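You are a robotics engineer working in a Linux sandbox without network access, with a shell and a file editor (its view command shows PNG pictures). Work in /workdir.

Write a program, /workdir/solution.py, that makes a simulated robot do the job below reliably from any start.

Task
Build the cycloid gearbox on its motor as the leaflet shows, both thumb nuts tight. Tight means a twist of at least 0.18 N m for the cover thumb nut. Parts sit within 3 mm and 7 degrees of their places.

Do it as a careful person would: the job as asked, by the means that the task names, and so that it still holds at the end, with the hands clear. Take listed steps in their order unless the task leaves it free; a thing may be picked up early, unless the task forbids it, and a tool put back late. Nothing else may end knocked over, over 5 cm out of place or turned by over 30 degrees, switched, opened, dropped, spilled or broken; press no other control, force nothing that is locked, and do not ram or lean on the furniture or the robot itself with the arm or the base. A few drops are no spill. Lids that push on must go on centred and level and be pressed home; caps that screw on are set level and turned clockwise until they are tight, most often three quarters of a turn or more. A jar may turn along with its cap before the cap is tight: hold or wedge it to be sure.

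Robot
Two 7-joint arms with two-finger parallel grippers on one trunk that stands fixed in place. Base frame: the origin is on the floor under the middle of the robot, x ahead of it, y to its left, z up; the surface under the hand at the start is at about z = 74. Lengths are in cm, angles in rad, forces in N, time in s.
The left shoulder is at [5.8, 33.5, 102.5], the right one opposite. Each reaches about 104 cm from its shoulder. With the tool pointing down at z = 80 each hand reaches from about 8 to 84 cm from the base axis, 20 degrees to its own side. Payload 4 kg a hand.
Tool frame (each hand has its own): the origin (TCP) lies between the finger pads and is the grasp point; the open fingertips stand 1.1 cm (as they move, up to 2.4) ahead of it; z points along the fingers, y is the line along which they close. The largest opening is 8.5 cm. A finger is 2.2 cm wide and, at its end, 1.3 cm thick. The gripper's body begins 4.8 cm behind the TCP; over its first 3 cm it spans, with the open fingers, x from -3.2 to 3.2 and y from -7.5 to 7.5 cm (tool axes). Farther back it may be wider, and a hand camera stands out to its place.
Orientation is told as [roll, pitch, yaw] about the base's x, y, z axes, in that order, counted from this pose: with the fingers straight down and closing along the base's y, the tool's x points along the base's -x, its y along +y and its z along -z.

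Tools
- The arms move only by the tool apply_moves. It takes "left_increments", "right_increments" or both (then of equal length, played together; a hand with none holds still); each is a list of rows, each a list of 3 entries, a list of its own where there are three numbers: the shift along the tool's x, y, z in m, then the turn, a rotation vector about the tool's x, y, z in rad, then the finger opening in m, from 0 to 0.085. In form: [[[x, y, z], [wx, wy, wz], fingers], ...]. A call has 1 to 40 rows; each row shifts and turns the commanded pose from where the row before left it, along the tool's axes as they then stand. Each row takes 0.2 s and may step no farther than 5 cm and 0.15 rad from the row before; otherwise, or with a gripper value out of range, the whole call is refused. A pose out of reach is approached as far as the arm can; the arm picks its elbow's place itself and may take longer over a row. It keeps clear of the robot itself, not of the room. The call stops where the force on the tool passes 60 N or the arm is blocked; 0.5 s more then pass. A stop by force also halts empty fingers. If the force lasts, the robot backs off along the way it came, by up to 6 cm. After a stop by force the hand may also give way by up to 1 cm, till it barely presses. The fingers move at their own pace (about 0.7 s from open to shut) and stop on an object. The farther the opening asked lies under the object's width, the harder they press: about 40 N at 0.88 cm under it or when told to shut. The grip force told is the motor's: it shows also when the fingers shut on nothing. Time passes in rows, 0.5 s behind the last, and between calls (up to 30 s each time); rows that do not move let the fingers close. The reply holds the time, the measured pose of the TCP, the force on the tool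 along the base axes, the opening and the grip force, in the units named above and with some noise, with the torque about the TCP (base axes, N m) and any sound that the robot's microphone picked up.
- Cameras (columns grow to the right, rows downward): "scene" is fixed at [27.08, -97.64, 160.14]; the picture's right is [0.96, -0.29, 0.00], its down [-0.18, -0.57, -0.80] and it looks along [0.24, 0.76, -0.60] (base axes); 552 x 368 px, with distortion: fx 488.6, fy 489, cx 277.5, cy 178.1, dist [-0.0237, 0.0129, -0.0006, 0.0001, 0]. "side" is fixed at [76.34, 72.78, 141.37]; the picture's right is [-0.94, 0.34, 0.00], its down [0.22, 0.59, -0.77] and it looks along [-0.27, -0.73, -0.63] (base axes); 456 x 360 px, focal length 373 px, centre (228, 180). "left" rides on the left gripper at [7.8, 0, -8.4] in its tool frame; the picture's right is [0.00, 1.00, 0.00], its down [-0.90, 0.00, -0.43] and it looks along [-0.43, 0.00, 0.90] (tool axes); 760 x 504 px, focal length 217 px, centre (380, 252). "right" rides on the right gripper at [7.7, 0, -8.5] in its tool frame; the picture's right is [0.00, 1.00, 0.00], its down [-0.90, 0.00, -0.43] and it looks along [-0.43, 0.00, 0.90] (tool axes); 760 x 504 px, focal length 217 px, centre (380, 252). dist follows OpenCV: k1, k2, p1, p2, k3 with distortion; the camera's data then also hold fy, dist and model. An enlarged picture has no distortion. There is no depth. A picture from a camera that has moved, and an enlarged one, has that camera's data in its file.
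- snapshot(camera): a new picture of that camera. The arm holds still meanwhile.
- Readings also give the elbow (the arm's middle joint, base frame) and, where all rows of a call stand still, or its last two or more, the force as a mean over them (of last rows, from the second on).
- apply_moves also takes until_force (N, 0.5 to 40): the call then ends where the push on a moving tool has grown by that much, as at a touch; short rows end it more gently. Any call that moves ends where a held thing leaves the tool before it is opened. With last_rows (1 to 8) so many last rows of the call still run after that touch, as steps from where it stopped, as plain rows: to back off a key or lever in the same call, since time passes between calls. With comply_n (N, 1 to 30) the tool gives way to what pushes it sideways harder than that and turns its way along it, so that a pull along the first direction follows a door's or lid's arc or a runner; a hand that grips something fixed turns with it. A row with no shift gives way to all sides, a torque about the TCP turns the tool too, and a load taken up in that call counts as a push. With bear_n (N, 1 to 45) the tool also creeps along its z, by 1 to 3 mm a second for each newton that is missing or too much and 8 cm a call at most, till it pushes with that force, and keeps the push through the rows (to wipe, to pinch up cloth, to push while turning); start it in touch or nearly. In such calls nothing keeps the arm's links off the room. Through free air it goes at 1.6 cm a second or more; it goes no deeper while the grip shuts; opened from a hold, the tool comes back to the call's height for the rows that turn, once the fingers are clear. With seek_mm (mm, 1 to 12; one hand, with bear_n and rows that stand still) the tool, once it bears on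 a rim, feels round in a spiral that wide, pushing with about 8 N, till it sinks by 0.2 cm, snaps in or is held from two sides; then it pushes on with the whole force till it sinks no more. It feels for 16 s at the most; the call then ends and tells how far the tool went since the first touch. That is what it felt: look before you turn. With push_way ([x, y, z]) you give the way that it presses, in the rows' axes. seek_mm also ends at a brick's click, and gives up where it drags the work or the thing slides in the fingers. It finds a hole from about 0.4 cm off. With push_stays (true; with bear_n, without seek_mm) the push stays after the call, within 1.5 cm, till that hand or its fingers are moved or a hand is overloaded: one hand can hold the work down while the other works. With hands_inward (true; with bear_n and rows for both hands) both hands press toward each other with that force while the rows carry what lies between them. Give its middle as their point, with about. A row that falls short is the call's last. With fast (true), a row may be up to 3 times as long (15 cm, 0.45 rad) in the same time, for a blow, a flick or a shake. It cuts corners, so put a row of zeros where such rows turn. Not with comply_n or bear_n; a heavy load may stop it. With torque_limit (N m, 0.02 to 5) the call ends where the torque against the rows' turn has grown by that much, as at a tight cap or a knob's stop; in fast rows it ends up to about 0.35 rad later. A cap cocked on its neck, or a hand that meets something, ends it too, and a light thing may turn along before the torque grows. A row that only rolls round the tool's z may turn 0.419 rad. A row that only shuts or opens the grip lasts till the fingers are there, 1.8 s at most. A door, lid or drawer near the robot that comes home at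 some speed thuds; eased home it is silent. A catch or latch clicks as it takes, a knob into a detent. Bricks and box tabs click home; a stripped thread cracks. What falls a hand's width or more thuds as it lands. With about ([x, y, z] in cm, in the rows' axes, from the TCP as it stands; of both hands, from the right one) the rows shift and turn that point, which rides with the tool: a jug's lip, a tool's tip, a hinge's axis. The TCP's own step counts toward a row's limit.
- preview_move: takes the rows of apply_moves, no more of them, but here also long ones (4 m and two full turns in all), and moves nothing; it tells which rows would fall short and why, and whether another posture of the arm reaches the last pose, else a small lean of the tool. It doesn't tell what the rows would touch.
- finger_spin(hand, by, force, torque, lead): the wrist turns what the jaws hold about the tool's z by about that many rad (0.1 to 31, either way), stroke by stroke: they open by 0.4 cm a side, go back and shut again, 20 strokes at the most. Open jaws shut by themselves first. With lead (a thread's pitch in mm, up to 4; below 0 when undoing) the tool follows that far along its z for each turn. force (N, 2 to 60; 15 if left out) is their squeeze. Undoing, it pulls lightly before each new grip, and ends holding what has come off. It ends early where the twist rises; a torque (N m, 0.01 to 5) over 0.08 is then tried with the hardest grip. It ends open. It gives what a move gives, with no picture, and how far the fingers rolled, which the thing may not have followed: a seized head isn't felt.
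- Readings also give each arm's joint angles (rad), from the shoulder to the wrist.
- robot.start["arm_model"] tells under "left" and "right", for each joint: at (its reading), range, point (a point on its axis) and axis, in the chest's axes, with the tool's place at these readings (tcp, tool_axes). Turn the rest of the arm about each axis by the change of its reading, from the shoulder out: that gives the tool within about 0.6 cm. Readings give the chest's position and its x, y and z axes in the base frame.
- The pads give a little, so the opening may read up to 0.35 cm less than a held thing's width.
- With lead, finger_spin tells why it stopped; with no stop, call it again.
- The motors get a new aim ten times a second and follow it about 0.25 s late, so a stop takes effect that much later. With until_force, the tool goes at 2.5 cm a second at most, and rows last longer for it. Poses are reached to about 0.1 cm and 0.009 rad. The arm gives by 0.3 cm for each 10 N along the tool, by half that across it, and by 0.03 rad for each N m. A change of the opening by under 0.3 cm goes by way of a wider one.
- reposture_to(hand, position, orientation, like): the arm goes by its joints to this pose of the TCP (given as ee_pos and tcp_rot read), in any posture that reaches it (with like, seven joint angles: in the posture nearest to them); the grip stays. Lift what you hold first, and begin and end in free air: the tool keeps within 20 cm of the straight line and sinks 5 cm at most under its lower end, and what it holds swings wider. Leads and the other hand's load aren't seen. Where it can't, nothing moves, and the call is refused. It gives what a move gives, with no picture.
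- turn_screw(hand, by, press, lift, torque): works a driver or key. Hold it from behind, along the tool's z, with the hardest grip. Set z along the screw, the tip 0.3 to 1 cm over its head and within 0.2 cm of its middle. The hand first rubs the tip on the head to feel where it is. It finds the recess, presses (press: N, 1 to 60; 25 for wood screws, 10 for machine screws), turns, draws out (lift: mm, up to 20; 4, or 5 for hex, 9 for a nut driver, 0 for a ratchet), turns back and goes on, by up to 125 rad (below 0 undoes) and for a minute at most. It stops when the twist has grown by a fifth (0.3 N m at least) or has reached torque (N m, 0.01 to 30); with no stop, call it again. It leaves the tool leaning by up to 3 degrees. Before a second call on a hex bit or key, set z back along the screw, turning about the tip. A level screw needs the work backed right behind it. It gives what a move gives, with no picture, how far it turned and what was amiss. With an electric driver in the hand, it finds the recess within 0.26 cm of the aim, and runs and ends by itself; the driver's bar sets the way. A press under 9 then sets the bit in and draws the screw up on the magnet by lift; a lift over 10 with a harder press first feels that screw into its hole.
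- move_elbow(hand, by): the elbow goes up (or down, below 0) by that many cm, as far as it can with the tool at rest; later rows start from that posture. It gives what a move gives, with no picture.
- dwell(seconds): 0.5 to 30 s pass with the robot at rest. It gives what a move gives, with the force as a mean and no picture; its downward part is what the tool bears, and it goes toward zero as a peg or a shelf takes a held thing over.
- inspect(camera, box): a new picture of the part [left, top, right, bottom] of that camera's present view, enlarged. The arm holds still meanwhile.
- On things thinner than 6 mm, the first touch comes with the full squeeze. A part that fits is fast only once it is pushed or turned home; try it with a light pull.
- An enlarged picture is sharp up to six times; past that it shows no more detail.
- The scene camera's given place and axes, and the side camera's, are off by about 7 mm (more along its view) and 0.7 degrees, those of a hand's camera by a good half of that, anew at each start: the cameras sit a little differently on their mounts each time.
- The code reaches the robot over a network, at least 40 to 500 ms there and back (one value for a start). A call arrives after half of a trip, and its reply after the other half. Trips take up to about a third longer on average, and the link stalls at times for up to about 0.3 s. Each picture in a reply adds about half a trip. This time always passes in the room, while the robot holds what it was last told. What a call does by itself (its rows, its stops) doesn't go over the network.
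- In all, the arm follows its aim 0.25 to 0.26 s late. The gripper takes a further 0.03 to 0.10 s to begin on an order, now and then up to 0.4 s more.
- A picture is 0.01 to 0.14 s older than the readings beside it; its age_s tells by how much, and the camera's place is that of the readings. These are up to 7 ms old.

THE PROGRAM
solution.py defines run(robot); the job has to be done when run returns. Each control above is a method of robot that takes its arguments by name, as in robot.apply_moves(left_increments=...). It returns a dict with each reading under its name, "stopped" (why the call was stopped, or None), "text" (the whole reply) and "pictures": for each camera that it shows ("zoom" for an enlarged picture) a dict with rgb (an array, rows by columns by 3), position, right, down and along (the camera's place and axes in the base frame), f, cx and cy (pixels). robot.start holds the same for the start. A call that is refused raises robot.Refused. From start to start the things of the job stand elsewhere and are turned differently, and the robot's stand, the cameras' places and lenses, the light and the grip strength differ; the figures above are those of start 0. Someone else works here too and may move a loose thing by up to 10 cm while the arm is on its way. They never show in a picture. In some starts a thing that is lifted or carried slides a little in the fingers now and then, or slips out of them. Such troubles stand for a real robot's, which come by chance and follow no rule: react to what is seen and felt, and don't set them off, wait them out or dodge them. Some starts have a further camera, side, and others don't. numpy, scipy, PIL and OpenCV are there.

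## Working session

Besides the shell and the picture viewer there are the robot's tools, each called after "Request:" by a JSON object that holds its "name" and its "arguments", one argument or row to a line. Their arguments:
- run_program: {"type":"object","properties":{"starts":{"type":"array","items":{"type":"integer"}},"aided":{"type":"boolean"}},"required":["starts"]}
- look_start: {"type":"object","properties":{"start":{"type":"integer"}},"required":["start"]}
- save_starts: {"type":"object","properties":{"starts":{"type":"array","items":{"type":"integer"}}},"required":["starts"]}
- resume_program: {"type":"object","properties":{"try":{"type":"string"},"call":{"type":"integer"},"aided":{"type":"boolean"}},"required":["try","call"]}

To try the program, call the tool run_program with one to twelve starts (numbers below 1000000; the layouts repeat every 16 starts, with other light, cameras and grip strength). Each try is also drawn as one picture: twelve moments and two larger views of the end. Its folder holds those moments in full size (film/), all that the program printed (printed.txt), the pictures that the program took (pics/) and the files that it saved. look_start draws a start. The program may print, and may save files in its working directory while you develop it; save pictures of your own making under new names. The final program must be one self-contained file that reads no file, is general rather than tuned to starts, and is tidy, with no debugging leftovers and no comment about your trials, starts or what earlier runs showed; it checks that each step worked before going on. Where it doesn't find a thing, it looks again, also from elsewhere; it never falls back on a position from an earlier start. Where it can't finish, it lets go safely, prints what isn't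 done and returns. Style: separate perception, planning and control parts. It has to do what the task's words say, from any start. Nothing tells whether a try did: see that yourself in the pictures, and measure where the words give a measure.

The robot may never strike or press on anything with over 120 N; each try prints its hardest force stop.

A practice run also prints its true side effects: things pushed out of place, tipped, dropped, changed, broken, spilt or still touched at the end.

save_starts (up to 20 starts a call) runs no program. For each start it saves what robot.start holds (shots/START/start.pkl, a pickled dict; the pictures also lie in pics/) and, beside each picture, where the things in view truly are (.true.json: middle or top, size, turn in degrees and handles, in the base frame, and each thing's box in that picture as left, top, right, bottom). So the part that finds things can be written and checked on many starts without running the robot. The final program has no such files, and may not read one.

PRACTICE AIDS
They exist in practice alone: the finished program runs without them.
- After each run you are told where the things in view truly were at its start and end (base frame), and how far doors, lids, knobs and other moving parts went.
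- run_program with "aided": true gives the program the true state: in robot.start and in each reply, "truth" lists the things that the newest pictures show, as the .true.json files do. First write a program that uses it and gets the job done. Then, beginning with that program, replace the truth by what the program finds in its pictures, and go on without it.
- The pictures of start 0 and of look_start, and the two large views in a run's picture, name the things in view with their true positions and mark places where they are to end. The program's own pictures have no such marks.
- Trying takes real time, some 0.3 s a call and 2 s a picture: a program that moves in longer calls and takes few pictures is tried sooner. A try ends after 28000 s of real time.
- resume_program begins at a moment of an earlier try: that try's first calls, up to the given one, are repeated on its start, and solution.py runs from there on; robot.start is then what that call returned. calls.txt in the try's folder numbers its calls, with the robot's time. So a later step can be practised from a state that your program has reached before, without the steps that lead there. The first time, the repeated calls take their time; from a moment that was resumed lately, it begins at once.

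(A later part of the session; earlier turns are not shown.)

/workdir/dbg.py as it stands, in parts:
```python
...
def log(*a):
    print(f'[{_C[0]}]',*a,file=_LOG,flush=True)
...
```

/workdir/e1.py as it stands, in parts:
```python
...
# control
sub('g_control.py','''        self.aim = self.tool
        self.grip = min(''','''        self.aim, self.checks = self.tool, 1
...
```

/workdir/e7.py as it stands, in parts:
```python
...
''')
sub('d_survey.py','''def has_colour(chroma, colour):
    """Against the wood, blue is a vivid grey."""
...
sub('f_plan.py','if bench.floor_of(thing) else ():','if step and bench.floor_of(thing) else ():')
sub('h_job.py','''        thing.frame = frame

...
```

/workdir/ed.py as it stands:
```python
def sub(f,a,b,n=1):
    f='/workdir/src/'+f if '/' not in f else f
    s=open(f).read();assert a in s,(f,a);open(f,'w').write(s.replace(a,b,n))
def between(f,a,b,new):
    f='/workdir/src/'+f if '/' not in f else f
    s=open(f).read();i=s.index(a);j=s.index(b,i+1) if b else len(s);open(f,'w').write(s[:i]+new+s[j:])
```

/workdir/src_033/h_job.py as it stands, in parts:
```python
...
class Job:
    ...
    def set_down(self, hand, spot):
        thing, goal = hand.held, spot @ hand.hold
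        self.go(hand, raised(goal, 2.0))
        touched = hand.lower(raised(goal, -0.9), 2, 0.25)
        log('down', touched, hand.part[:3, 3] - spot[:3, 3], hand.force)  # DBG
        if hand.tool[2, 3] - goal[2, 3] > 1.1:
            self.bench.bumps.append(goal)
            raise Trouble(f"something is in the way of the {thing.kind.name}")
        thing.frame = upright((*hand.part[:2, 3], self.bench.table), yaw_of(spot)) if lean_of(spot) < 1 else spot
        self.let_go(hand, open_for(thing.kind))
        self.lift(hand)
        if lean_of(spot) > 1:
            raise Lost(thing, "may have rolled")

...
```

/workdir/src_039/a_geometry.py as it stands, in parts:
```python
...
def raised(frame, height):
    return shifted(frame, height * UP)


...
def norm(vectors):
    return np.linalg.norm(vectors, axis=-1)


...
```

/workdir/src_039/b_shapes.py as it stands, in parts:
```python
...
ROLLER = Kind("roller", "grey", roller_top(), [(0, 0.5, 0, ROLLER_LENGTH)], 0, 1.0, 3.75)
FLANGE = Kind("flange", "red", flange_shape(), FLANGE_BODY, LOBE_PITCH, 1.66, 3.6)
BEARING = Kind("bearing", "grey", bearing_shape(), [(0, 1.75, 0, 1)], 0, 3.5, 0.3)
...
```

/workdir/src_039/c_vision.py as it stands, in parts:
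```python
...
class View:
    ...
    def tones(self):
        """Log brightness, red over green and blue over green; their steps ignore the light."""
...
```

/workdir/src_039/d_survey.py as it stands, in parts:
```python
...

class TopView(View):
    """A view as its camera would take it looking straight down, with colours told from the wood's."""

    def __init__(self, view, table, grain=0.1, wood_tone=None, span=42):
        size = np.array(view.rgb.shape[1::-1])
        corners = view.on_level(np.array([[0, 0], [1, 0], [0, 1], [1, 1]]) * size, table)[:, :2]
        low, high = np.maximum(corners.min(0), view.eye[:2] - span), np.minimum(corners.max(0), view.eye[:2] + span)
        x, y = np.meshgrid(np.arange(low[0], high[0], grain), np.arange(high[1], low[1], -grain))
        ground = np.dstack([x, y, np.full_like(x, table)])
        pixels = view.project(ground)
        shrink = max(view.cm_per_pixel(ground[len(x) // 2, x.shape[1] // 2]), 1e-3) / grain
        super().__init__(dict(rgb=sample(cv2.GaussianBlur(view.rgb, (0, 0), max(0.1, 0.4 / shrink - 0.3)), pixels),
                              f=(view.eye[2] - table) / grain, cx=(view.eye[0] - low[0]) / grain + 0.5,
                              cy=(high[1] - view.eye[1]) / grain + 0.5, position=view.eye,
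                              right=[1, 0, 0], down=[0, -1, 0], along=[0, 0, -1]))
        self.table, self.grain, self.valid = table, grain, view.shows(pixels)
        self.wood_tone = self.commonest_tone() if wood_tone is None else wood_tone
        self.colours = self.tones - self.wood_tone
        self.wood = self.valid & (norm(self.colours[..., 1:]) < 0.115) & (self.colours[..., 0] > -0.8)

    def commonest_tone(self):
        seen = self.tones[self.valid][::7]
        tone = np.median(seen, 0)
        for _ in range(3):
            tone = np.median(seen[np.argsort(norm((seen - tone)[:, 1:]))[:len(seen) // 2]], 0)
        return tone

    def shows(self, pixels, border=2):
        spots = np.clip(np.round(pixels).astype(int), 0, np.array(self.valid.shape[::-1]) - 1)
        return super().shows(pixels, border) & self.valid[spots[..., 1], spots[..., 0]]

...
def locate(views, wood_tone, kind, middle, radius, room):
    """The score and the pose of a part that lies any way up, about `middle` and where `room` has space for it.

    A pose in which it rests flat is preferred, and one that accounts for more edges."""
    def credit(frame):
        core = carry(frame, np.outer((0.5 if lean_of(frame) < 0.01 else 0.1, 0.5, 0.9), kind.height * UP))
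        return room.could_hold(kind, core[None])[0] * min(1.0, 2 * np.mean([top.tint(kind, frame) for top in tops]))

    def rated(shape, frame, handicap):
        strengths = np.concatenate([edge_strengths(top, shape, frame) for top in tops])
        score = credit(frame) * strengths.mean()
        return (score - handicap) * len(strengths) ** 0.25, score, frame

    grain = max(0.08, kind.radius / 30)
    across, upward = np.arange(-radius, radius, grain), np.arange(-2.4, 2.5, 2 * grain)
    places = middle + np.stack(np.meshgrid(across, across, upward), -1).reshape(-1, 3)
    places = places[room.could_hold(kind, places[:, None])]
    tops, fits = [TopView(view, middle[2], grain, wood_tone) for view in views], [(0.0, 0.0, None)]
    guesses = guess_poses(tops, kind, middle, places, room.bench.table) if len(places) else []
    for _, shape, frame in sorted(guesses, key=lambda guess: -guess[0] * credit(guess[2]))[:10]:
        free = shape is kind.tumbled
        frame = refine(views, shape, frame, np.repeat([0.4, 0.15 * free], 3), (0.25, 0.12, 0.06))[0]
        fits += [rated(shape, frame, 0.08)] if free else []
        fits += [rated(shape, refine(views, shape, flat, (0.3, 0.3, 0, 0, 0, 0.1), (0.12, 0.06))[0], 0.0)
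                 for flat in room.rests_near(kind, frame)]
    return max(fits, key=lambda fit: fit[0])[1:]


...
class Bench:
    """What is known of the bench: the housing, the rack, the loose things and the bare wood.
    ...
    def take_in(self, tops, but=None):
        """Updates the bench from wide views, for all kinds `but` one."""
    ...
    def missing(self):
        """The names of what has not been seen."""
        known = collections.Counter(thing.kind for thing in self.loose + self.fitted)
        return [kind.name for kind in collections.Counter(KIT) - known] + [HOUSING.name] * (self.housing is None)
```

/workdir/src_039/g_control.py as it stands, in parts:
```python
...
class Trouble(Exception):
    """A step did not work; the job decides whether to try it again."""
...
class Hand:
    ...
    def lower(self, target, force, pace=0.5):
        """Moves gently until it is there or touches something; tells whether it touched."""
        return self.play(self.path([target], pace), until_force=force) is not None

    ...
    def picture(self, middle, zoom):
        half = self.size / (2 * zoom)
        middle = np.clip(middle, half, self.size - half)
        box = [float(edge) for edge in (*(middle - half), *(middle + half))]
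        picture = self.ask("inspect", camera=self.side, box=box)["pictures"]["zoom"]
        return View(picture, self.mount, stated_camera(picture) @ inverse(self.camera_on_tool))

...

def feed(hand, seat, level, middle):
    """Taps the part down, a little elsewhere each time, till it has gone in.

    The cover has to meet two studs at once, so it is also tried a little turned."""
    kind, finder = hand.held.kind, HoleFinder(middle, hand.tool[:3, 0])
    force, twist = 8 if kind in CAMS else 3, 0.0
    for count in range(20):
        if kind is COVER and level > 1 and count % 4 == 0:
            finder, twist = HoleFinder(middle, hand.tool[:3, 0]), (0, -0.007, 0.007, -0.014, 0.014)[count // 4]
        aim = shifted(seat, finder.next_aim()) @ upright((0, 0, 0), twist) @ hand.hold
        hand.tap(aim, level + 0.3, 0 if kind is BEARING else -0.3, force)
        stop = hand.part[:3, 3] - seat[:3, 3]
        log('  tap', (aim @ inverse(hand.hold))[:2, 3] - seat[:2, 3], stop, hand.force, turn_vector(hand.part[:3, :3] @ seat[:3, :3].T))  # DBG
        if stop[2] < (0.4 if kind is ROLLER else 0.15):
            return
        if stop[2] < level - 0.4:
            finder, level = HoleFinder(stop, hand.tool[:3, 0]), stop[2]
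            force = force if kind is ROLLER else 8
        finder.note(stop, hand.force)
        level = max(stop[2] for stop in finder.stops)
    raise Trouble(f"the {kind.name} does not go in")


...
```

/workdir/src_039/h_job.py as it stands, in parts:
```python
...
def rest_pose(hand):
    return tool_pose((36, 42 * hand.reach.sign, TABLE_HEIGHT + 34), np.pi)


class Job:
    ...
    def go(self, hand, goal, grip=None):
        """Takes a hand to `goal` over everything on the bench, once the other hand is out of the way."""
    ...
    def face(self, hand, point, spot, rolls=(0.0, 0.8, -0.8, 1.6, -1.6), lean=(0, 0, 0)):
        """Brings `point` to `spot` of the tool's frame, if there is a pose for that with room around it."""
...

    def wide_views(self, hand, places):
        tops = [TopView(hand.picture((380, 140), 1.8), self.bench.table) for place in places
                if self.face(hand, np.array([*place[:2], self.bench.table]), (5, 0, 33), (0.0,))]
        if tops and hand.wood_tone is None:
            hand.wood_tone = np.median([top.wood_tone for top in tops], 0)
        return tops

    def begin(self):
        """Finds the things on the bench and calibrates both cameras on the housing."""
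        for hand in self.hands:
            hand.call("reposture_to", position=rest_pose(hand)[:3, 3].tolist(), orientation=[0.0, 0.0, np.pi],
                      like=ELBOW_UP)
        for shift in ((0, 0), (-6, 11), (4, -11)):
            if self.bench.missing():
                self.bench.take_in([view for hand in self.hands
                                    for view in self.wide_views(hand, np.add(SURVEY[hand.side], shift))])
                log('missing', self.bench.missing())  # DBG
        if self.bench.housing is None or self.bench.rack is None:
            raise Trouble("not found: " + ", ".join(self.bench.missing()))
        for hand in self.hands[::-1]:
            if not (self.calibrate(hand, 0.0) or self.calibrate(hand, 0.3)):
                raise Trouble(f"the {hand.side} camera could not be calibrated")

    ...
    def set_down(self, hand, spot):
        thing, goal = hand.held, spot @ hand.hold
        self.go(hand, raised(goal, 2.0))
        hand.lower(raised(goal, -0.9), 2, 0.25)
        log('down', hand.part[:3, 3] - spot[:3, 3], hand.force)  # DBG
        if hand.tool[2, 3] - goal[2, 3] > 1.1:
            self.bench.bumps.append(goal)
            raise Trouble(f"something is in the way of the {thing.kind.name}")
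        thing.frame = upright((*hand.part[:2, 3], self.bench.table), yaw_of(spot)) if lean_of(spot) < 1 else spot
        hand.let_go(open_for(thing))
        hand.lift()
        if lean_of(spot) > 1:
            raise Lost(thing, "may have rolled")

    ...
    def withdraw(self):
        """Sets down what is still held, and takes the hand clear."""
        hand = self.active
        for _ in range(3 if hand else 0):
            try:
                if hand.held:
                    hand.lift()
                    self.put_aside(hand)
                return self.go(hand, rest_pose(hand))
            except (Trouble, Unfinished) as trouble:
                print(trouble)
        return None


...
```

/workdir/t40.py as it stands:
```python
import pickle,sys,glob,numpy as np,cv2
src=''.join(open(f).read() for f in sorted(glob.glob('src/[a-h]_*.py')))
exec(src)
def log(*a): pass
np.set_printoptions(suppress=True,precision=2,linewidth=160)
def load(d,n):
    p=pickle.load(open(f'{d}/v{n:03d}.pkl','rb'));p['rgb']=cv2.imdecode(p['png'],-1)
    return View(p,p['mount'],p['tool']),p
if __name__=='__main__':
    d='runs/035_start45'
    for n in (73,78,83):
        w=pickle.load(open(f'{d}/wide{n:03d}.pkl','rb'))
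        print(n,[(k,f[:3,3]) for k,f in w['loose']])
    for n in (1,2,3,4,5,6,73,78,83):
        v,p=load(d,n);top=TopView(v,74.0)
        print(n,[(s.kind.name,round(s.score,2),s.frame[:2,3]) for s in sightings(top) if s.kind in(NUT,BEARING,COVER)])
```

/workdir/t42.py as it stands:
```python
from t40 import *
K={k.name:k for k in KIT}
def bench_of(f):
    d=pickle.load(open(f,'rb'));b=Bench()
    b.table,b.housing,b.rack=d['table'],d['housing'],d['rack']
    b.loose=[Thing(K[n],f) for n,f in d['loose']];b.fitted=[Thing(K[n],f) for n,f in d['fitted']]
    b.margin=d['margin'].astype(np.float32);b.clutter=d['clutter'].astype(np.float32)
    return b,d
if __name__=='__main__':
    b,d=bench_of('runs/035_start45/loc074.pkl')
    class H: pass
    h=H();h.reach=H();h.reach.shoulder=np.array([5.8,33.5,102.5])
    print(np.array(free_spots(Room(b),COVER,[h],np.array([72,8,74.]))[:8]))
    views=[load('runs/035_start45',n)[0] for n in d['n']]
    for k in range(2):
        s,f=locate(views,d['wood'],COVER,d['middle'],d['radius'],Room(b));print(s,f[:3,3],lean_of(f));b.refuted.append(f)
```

View /workdir/m.png

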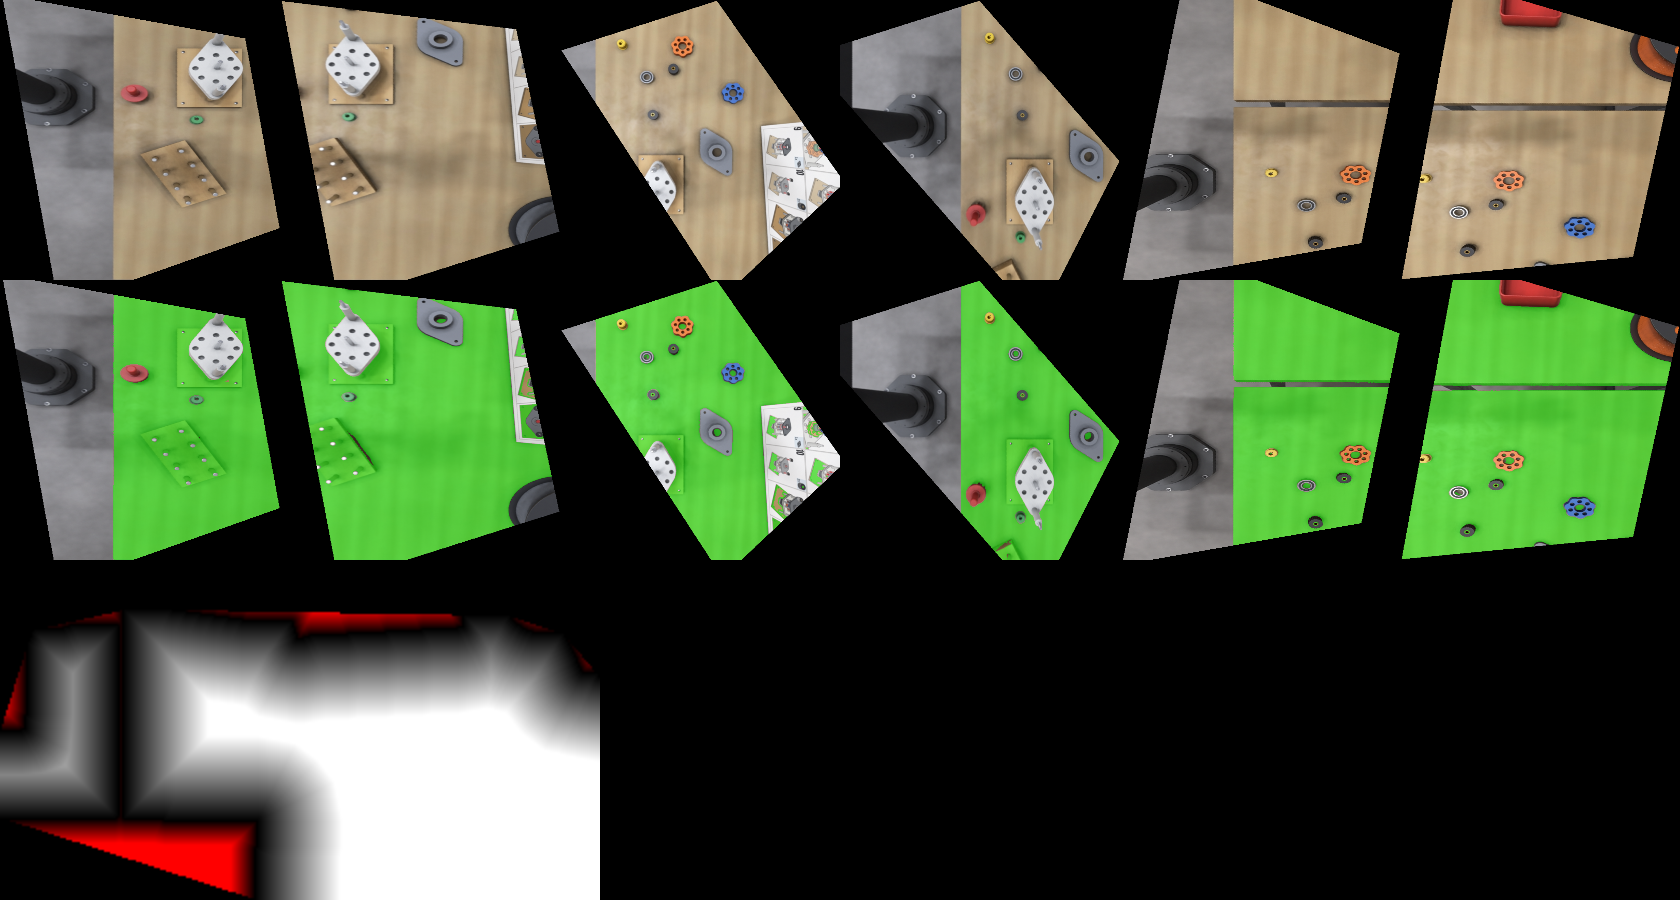

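```bash
cd /workdir && cat > t48.py <<'EOF'
from t42 import *
import os
for d in sorted(glob.glob('runs/03[5-9]_*')):
    base={}
    for f in sorted(glob.glob(d+'/v*.pkl')):
        p=pickle.load(open(f,'rb'))
        if 'wide_views' in p['who']:
            n=int(f[-7:-4]);t=TopView(load(d,n)[0],74.0);base.setdefault(p['side'],[]).append((n,t.wood_tone,p['position'][:2]))
    for s,l in base.items():
        m=np.median([t for _,t,_ in l[:4 if s=='right' else 2]],0)
        for n,t,pos in l:
            if norm((t-m)[1:])>0.04: print(d,s,n,t,m,pos)
EOF
python3 t48.py; cat runs/03[4-9]*/log.txt | grep " down " | sed 's/.*down \[\([^]]*\)\].*/\1/' | awk '{print $3}' | sort -n | awk '{a[NR]=$1}END{print NR,a[1],a[2],a[3],a[4],a[int(NR/2)],a[NR-2],a[NR-1],a[NR]}'
```

```text
runs/039_start71 right 70 [5.13 0.01 0.02] [ 5.15  0.11 -0.19] [ 56.13 -50.73]
runs/039_start71 right 96 [5.13 0.   0.02] [ 5.15  0.11 -0.19] [ 51.99 -21.51]
310 -0.241 -0.21 -0.21 -0.19 0. 1.501 1.512 1.83
```

```bash
cd /workdir && python3 - <<'EOF'
from ed import *
sub('d_survey.py','''class TopView(View):''','''def commonest_tone(views):
    seen = np.vstack([view.tones[::5, ::5].reshape(-1, 3) for view in views])
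    tone = np.median(seen, 0)
    for _ in range(3):
        tone = np.median(seen[np.argsort(norm((seen - tone)[:, 1:]))[:len(seen) // 2]], 0)
    return tone


class TopView(View):''')
sub('d_survey.py','table, grain=0.1, wood_tone=None, span=42','table, wood_tone, grain=0.1, span=42')
sub('d_survey.py','''        self.wood_tone = self.commonest_tone() if wood_tone is None else wood_tone
        self.colours = self.tones - self.wood_tone
''','''        self.colours = self.tones - wood_tone
''')
between('d_survey.py','    def commonest_tone(self):','    def shows(','')
sub('d_survey.py','TopView(view, middle[2], grain, wood_tone)','TopView(view, middle[2], wood_tone, grain)')
between('h_job.py','    def wide_views(','    def begin(','''    def wide_views(self, hand, places):
        """Views from high over `places`; a hand's first ones tell it the colour of the wood."""
        views = [hand.picture((380, 140), 1.8) for place in places
                 if self.face(hand, np.array([*place[:2], self.bench.table]), (5, 0, 33), (0.0,))]
        if views and hand.wood_tone is None:
            hand.wood_tone = commonest_tone(views)
        return [TopView(view, self.bench.table, hand.wood_tone) for view in views]

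''')
sub('h_job.py','''        hand.lower(raised(goal, -0.9), 2, 0.25)
''','''        touched = hand.lower(raised(goal, -0.9), 2, 0.25)
''')
sub('h_job.py','''        if hand.tool[2, 3] - goal[2, 3] > 1.1:
            self.bench.bumps.append(goal)
            raise Trouble(f"something is in the way of the {thing.kind.name}")''','''        if not touched or hand.tool[2, 3] - goal[2, 3] > 1.1:
            self.bench.bumps.append(goal)
            raise Trouble(f"the {thing.kind.name} does not meet the bench where it should")''')
EOF
cat > t49.py <<'EOF'
from t42 import *
import os
rows=[];seen=set()
def one(d):
    L={'right':[],'left':[]};late=[]
    for f in sorted(glob.glob(d+'/v*.pkl')):
        p=pickle.load(open(f,'rb'))
        if 'wide_views' in p['who']:
            n=int(f[-7:-4]);(L[p['side']] if n<=6 else late).append(load(d,n)[0] if n<=6 else (load(d,n)[0],p['side']))
    T={s:commonest_tone(L[s]) for s in L}
    b=Bench();b.take_in([TopView(v,74.,T[s]) for s in L for v in L[s]])
    miss=b.missing();m0=b.margin.copy()
    for v,s in late: b.take_in([TopView(v,74.,T[s])])
    xs=Bench.GRID[...,0][b.margin>0]
    print(d[5:],T['right'],T['left'],miss,len(late),'edge',Bench.GRID[...,0][m0>0].min(),xs.min(),flush=True)
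    m=np.clip(b.margin*12,0,255).astype(np.uint8);c=np.clip(b.clutter*12,0,255).astype(np.uint8)
    return np.pad(np.dstack([m,m,np.maximum(m,c)])[::-1,::-1],((2,2),(2,2),(0,0)),constant_values=120)
if __name__=='__main__':
    import multiprocessing as mp
    ds=sorted(glob.glob('runs/03[569]_*'))
    with mp.Pool(2) as p: ims=p.map(one,ds,1)
    cv2.imwrite('m.png',np.vstack([np.hstack(ims[i:i+4]) for i in range(16,32,4)]))
EOF
OMP_NUM_THREADS=1 timeout 560 python3 t49.py
```

```text
035_start41 [ 5.31  0.11 -0.23] [ 5.29  0.12 -0.22] [] 2 edge 45.0 45.0
035_start40 [ 5.08  0.11 -0.22] [ 5.21  0.11 -0.22] [] 1 edge 40.5 40.5
035_start42 [ 5.23  0.16 -0.3 ] [ 5.12  0.1  -0.28] [] 0 edge 40.0 40.0
035_start43 [ 5.2   0.12 -0.24] [ 5.21  0.12 -0.23] [] 3 edge 41.0 40.5
035_start44 [ 5.16  0.07 -0.2 ] [ 5.11  0.16 -0.24] [] 2 edge 45.5 45.5
035_start46 [ 5.15  0.12 -0.26] [ 5.16  0.1  -0.24] [] 0 edge 40.5 40.5
035_start45 [ 5.1   0.12 -0.24] [ 5.2   0.07 -0.22] [] 3 edge 45.5 45.5
035_start47 [ 5.14  0.12 -0.25] [ 5.4   0.14 -0.28] [] 0 edge 45.5 45.5
036_start48 [ 5.23  0.16 -0.29] [ 5.08  0.15 -0.26] [] 1 edge 40.5 40.5
036_start49 [ 5.13  0.03 -0.22] [ 5.2   0.16 -0.31] [] 0 edge 46.0 46.0
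036_start50 [ 5.17  0.16 -0.25] [ 5.05  0.15 -0.27] [] 0 edge 45.5 45.5
036_start51 [ 5.13  0.14 -0.28] [ 5.06  0.16 -0.27] [] 1 edge 45.5 45.5
036_start52 [ 5.25  0.1  -0.23] [ 5.12  0.1  -0.23] [] 0 edge 45.0 45.0
036_start53 [ 5.12  0.17 -0.27] [ 5.16  0.14 -0.27] [] 0 edge 45.5 45.5
036_start54 [ 5.19  0.14 -0.25] [ 5.28  0.12 -0.23] [] 7 edge 45.5 45.5
036_start55 [ 5.22  0.22 -0.31] [ 5.16  0.1  -0.25] [] 1 edge 50.5 50.5
036_start57 [ 5.28  0.11 -0.21] [ 5.32  0.08 -0.2 ] [] 2 edge 44.5 44.5
036_start56 [ 5.05  0.17 -0.3 ] [ 5.07  0.1  -0.25] [] 6 edge 40.5 40.5
036_start58 [ 5.18  0.13 -0.28] [ 5.27  0.13 -0.26] [] 0 edge 40.5 40.5
036_start59 [ 5.11  0.14 -0.28] [ 5.11  0.13 -0.28] [] 0 edge 40.5 40.5
039_start60 [ 5.29  0.03 -0.23] [ 5.29  0.13 -0.3 ] [] 0 edge 46.0 46.0
039_start61 [ 5.23  0.13 -0.26] [ 5.16  0.14 -0.28] [] 1 edge 45.5 45.5
039_start62 [ 5.09  0.14 -0.31] [ 4.96  0.16 -0.31] [] 1 edge 40.0 40.0
039_start63 [ 5.16  0.17 -0.28] [ 5.19  0.12 -0.25] [] 0 edge 45.5 45.5
039_start64 [ 5.14  0.11 -0.24] [ 5.07  0.08 -0.2 ] [] 0 edge 40.5 40.5
039_start65 [ 5.23  0.11 -0.21] [ 5.26  0.21 -0.28] [] 4 edge 45.5 45.5
039_start66 [ 5.42  0.13 -0.25] [ 5.19  0.12 -0.25] [] 1 edge 45.5 45.5
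039_start67 [ 5.13  0.15 -0.29] [ 5.11  0.14 -0.29] [] 0 edge 45.5 45.5
039_start68 [ 5.15  0.13 -0.22] [ 5.24  0.11 -0.24] [] 0 edge 45.0 45.0
039_start70 [ 5.26  0.14 -0.27] [ 5.27  0.13 -0.26] [] 0 edge 45.0 45.0
039_start69 [ 5.23  0.1  -0.24] [ 5.26  0.11 -0.24] [] 2 edge 45.0 45.0
039_start71 [ 5.16  0.11 -0.19] [ 5.17  0.13 -0.22] [] 8 edge 50.0 50.0
```

View /workdir/m.png

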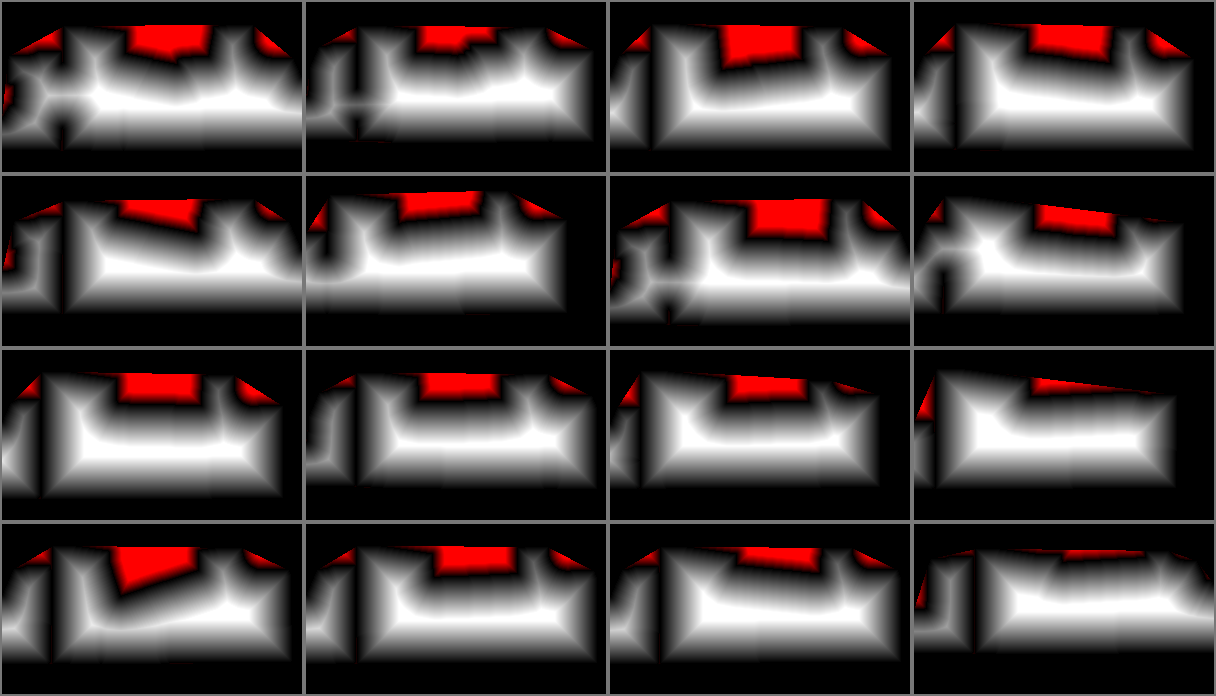

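```bash
cd /workdir && awk '/== step 12/,/== step 13/' runs/039_start68/log.txt | grep -v moved | cut -c1-170; for d in runs/03[4569]_*; do awk -v d=$d '/== step/{if(n>7)printf "%s step %s: %d taps\n",d,s,n; s=$4;n=0} /  tap/{n++} END{if(n>7)printf "%s step %s: %d taps\n",d,s,n}' $d/log.txt; done | cut -c6-
```

```text
[396] == step 12 996
[396] plan right None [63.128  3.711 79.993] -2.2 [ 0. -0.  0.] None
[398] examine 72 flange 0.69 [63.632  3.653 73.941] 0.0
[398] plan right None [63.632  3.653 79.934] -2.09 [-0.  0.  0.] None
[403] grip 1.72 26.9 [-0.1 -0.3  0.6] [-0.002  0.007  0.016]
[406] hold 73 0.73 [-0.063 -0.124 -0.001 -0.005 -0.027  0.309] 1.65 abs [-0.087 -0.108  6.008]
[408] hold 74 0.73 [-0.193  0.021 -0.006  0.     0.003 -0.01 ] 1.65 abs [-0.28  -0.087  6.002]
[411]   tap [0. 0.] [ 0.025 -0.017  0.224] [-2.5  0.7  1.1] [0.008 0.007 0.002]
[412]   tap [-0.025  0.013] [0.043 0.001 0.193] [-4.6 -1.8  5.7] [0.004 0.002 0.003]
[413]   tap [-0.035  0.013] [0.026 0.055 0.203] [-0.2 -2.3  7.4] [ 0.005 -0.005  0.002]
[414]   tap [-0.035 -0.007] [0.036 0.043 0.193] [ 1.5 -0.5 -0.5] [ 0.006 -0.003  0.002]
[415]   tap [-0.035 -0.017] [0.027 0.04  0.183] [ 0.5 -1.   5.2] [ 0.008 -0.002  0.002]
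[416]   tap [-0.035 -0.017] [0.037 0.04  0.183] [-0.6 -1.2  5.6] [ 0.008 -0.002  0.002]
[417]   tap [-0.035 -0.017] [-0.017 -0.065  0.213] [ 2.8 -0.1  4.5] [ 0.007 -0.006  0.002]
[418]   tap [-0.035  0.003] [0.053 0.025 0.193] [ 1.  -0.9  5.6] [ 0.007 -0.006  0.002]
[419]   tap [-0.035  0.003] [0.053 0.025 0.193] [ 1.  -2.2  6. ] [ 0.007 -0.006  0.002]
[420]   tap [ 0.045 -0.077] [ 0.027 -0.01   0.193] [-0.6 -1.6  4.7] [ 0.008 -0.002  0.002]
[421]   tap [ 0.045 -0.087] [0.044 0.01  0.194] [-0.2 -0.8  5.7] [ 0.009 -0.003  0.002]
[422]   tap [ 0.045 -0.087] [ 0.007 -0.05   0.193] [-0.9 -0.7  6.5] [ 0.008 -0.002  0.002]
[423]   tap [ 0.045 -0.097] [ 0.017 -0.06   0.193] [-1.6 -0.9  6.1] [ 0.008 -0.002  0.002]
[424]   tap [ 0.035 -0.117] [ 0.077 -0.03   0.193] [-0.6  0.1  0.7] [ 0.008 -0.002  0.002]
[425]   tap [ 0.035 -0.117] [ 0.057 -0.09   0.193] [0.8 1.  0.5] [ 0.008 -0.002  0.002]
[426]   tap [ 0.005 -0.127] [ 0.081 -0.055  0.195] [-0.8  2.4  4.2] [ 0.013 -0.002  0.003]
[427]   tap [-0.045 -0.017] [ 0.011 -0.063  0.183] [-0.8  0.   5.4] [ 0.007 -0.002  0.002]
[428]   tap [-0.045 -0.017] [ 0.016 -0.027  0.193] [ 1.2  0.7 -0.1] [ 0.006 -0.003  0.002]
[429]   tap [-0.055 -0.017] [ 0.006 -0.047  0.193] [0.6 0.6 0.5] [ 0.006 -0.003  0.002]
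[430]   tap [-0.055 -0.017] [ 0.024 -0.013  0.193] [-1.2 -0.8  5. ] [ 0.005 -0.001  0.002]
[430] TROUBLE the flange does not go in [ 63.42 -11.01  86.74] 1.65
[434] down [-0.347 -0.082  0.122] [ 0.2  0.2 -0.4]
[436] plan right None [ 65.653 -27.082  79.934] 3.14 [ 0. -0.  0.] None
[438] examine 75 flange 0.74 [ 65.732 -26.882  73.941] -0.0
[438] plan right None [ 65.732 -26.882  79.934] 3.14 [ 0.  0. -0.] None
[442] grip 1.68 27.0 [ 0.2 -0.2  0. ] [ 0.058 -0.008 -0.014]
[445] hold 76 0.76 [ 0.201 -0.008  0.    -0.    -0.001  0.14 ] 1.68 abs [ 0.131 -0.016  5.979]
[447] hold 77 0.75 [-0.077 -0.087 -0.    -0.    -0.012 -0.   ] 1.68 abs [ 0.054 -0.103  5.979]
[450]   tap [0. 0.] [-0.006  0.047  0.092] [-0.8 -0.8  0.6] [-0.001  0.001  0.003]
[453] fitted 78 flange 0.74 [-0.017 -0.017  0.4  ] -25.7
[453] == step 13 1246
034_start33 step 3: 11 taps
034_start38 step 3: 12 taps
034_start39 step 14: 23 taps
035_start41 step 0: 10 taps
035_start42 step 2: 8 taps
035_start42 step 3: 12 taps
035_start43 step 12: 21 taps
035_start43 step 14: 15 taps
035_start45 step 0: 8 taps
035_start45 step 8: 26 taps
035_start47 step 2: 9 taps
036_start48 step 3: 15 taps
036_start50 step 3: 22 taps
036_start50 step 14: 23 taps
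036_start51 step 2: 9 taps
036_start53 step 0: 8 taps
036_start54 step 3: 8 taps
036_start55 step 3: 9 taps
036_start57 step 13: 9 taps
039_start62 step 2: 14 taps
039_start62 step 12: 8 taps
039_start65 step 3: 9 taps
039_start65 step 12: 15 taps
039_start68 step 1: 11 taps
039_start68 step 12: 21 taps
039_start69 step 0: 8 taps
039_start69 step 1: 9 taps
```

```bash
cd /workdir && cat > t50.py <<'EOF'
import glob,re,collections,numpy as np
fin=collections.defaultdict(list);mid=collections.defaultdict(list)
for f in sorted(glob.glob('runs/03[4569]_*/log.txt')):
    step=None;z=[]
    for l in list(open(f))+['== step 99']:
        if '== step' in l or 'TROUBLE' in l:
            if z and step<15:
                k=step if step<4 or step>11 else 4
                fin[k].append(z[-1]);m=[a for a in z[:-1] if a<0.6]
                if m: mid[k].append((f[5:16],np.round(m[:6],2).tolist(),len(m),round(z[-1],2)))
            z=[]
            if '== step' in l: step=int(l.split('step')[1].split()[0])
        elif '  tap' in l:
            g=re.findall(r'\[([^\]]*)\]',l)
            if len(g)>=5: z.append(float(g[2].split()[2]))
for k in sorted(fin):
    print(k,len(fin[k]),np.percentile(fin[k],[0,10,50,90,100]).round(2))
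    for m in mid[k][:14]: print('     ',m)
EOF
python3 t50.py
```

```text
0 41 [-0.07 -0.03 -0.01  0.01  0.02]
1 41 [-0.25  0.01  0.04  0.06  0.11]
      ('036_start54', [0.54, 0.53, 0.54], 3, -0.25)
2 45 [-0.05  0.    0.03  0.04  0.07]
3 45 [0.02 0.06 0.07 0.09 1.25]
4 313 [-0.1  -0.02  0.    0.02  0.24]
      ('034_start37', [0.37], 1, -0.0)
      ('035_start45', [0.27, 0.26, 0.26, 0.27, 0.27, 0.27], 19, 0.24)
12 40 [0.04 0.06 0.07 0.1  2.21]
      ('034_start32', [0.44, 0.55], 2, 0.07)
      ('036_start57', [0.55], 1, 0.07)
      ('039_start68', [0.22, 0.19, 0.2, 0.19, 0.18, 0.18], 19, 0.19)
      ('039_start70', [0.38], 1, 0.08)
13 38 [-0.15 -0.11 -0.02  0.1   0.13]
      ('036_start57', [0.16, 0.17, 0.15, 0.16, 0.16, 0.15], 6, 0.13)
14 38 [-0.07 -0.05 -0.02  0.02  1.71]
      ('034_start32', [0.48, 0.37], 2, -0.0)
      ('034_start33', [0.41], 1, -0.02)
      ('034_start35', [0.37, 0.33], 2, -0.06)
      ('034_start37', [0.46, 0.42, 0.38, 0.16, 0.31], 5, 0.05)
      ('034_start39', [0.41, 0.31], 2, -0.05)
      ('035_start40', [0.47, 0.34], 2, -0.02)
      ('035_start41', [0.46, 0.27], 2, 0.01)
      ('035_start44', [0.41, 0.26, 0.33, 0.35, 0.31], 5, -0.07)
      ('035_start46', [0.45, 0.26, 0.4], 3, -0.03)
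      ('036_start48', [0.45, 0.45, 0.45, 0.45, 0.45, 0.37], 6, -0.02)
      ('036_start50', [0.43, 0.3], 2, -0.04)
      ('036_start51', [0.47, 0.43, 0.37, 0.31], 4, -0.02)
      ('036_start59', [0.31], 1, -0.02)
      ('039_start60', [0.48, 0.42, 0.42, 0.43, 0.33], 5, -0.02)
```

```bash
cd /workdir && python3 - <<'EOF'
from ed import *
sub('g_control.py','''        if stop[2] < (0.4 if kind is ROLLER else 0.15):''','''        if stop[2] < HOME_WITHIN.get(kind, 0.15):''')
sub('g_control.py','''def feed(hand, seat, level, middle):''','''HOME_WITHIN = {ROLLER: 0.4, FLANGE: 0.27, BEARING: 0.22}


def feed(hand, seat, level, middle):''')
sub('h_job.py','''                return self.go(hand, rest_pose(hand))
            except (Trouble, Unfinished) as trouble:
                print(trouble)
        return None
''','''                self.go(hand, rest_pose(hand))
                break
            except (Trouble, Unfinished) as trouble:
                print(trouble)
''')
EOF
grep -n "wood_tone\|TopView" src/*.py dbg.py | cut -c1-150; ./mk.sh && rm -rf src_040 && cp -r src src_040
```

```text
src/d_survey.py:25:class TopView(View):
src/d_survey.py:28:    def __init__(self, view, table, wood_tone, grain=0.1, span=42):
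src/d_survey.py:41:        self.colours = self.tones - wood_tone
src/d_survey.py:151:def locate(views, wood_tone, kind, middle, radius, room):
src/d_survey.py:168:    tops, fits = [TopView(view, middle[2], wood_tone, grain) for view in views], [(0.0, 0.0, None)]
src/g_control.py:38:        self.housing = self.wood_tone = None
src/h_job.py:59:        if views and hand.wood_tone is None:
src/h_job.py:60:            hand.wood_tone = commonest_tone(views)
src/h_job.py:61:        return [TopView(view, self.bench.table, hand.wood_tone) for view in views]
src/h_job.py:111:        score, frame = locate(views, hand.wood_tone, kind, middle, radius, Room(self.bench))
src/h_job.py:112:        dbg_locate(self, views, kind, middle, radius, score, frame, hand.wood_tone)  # DBG
```

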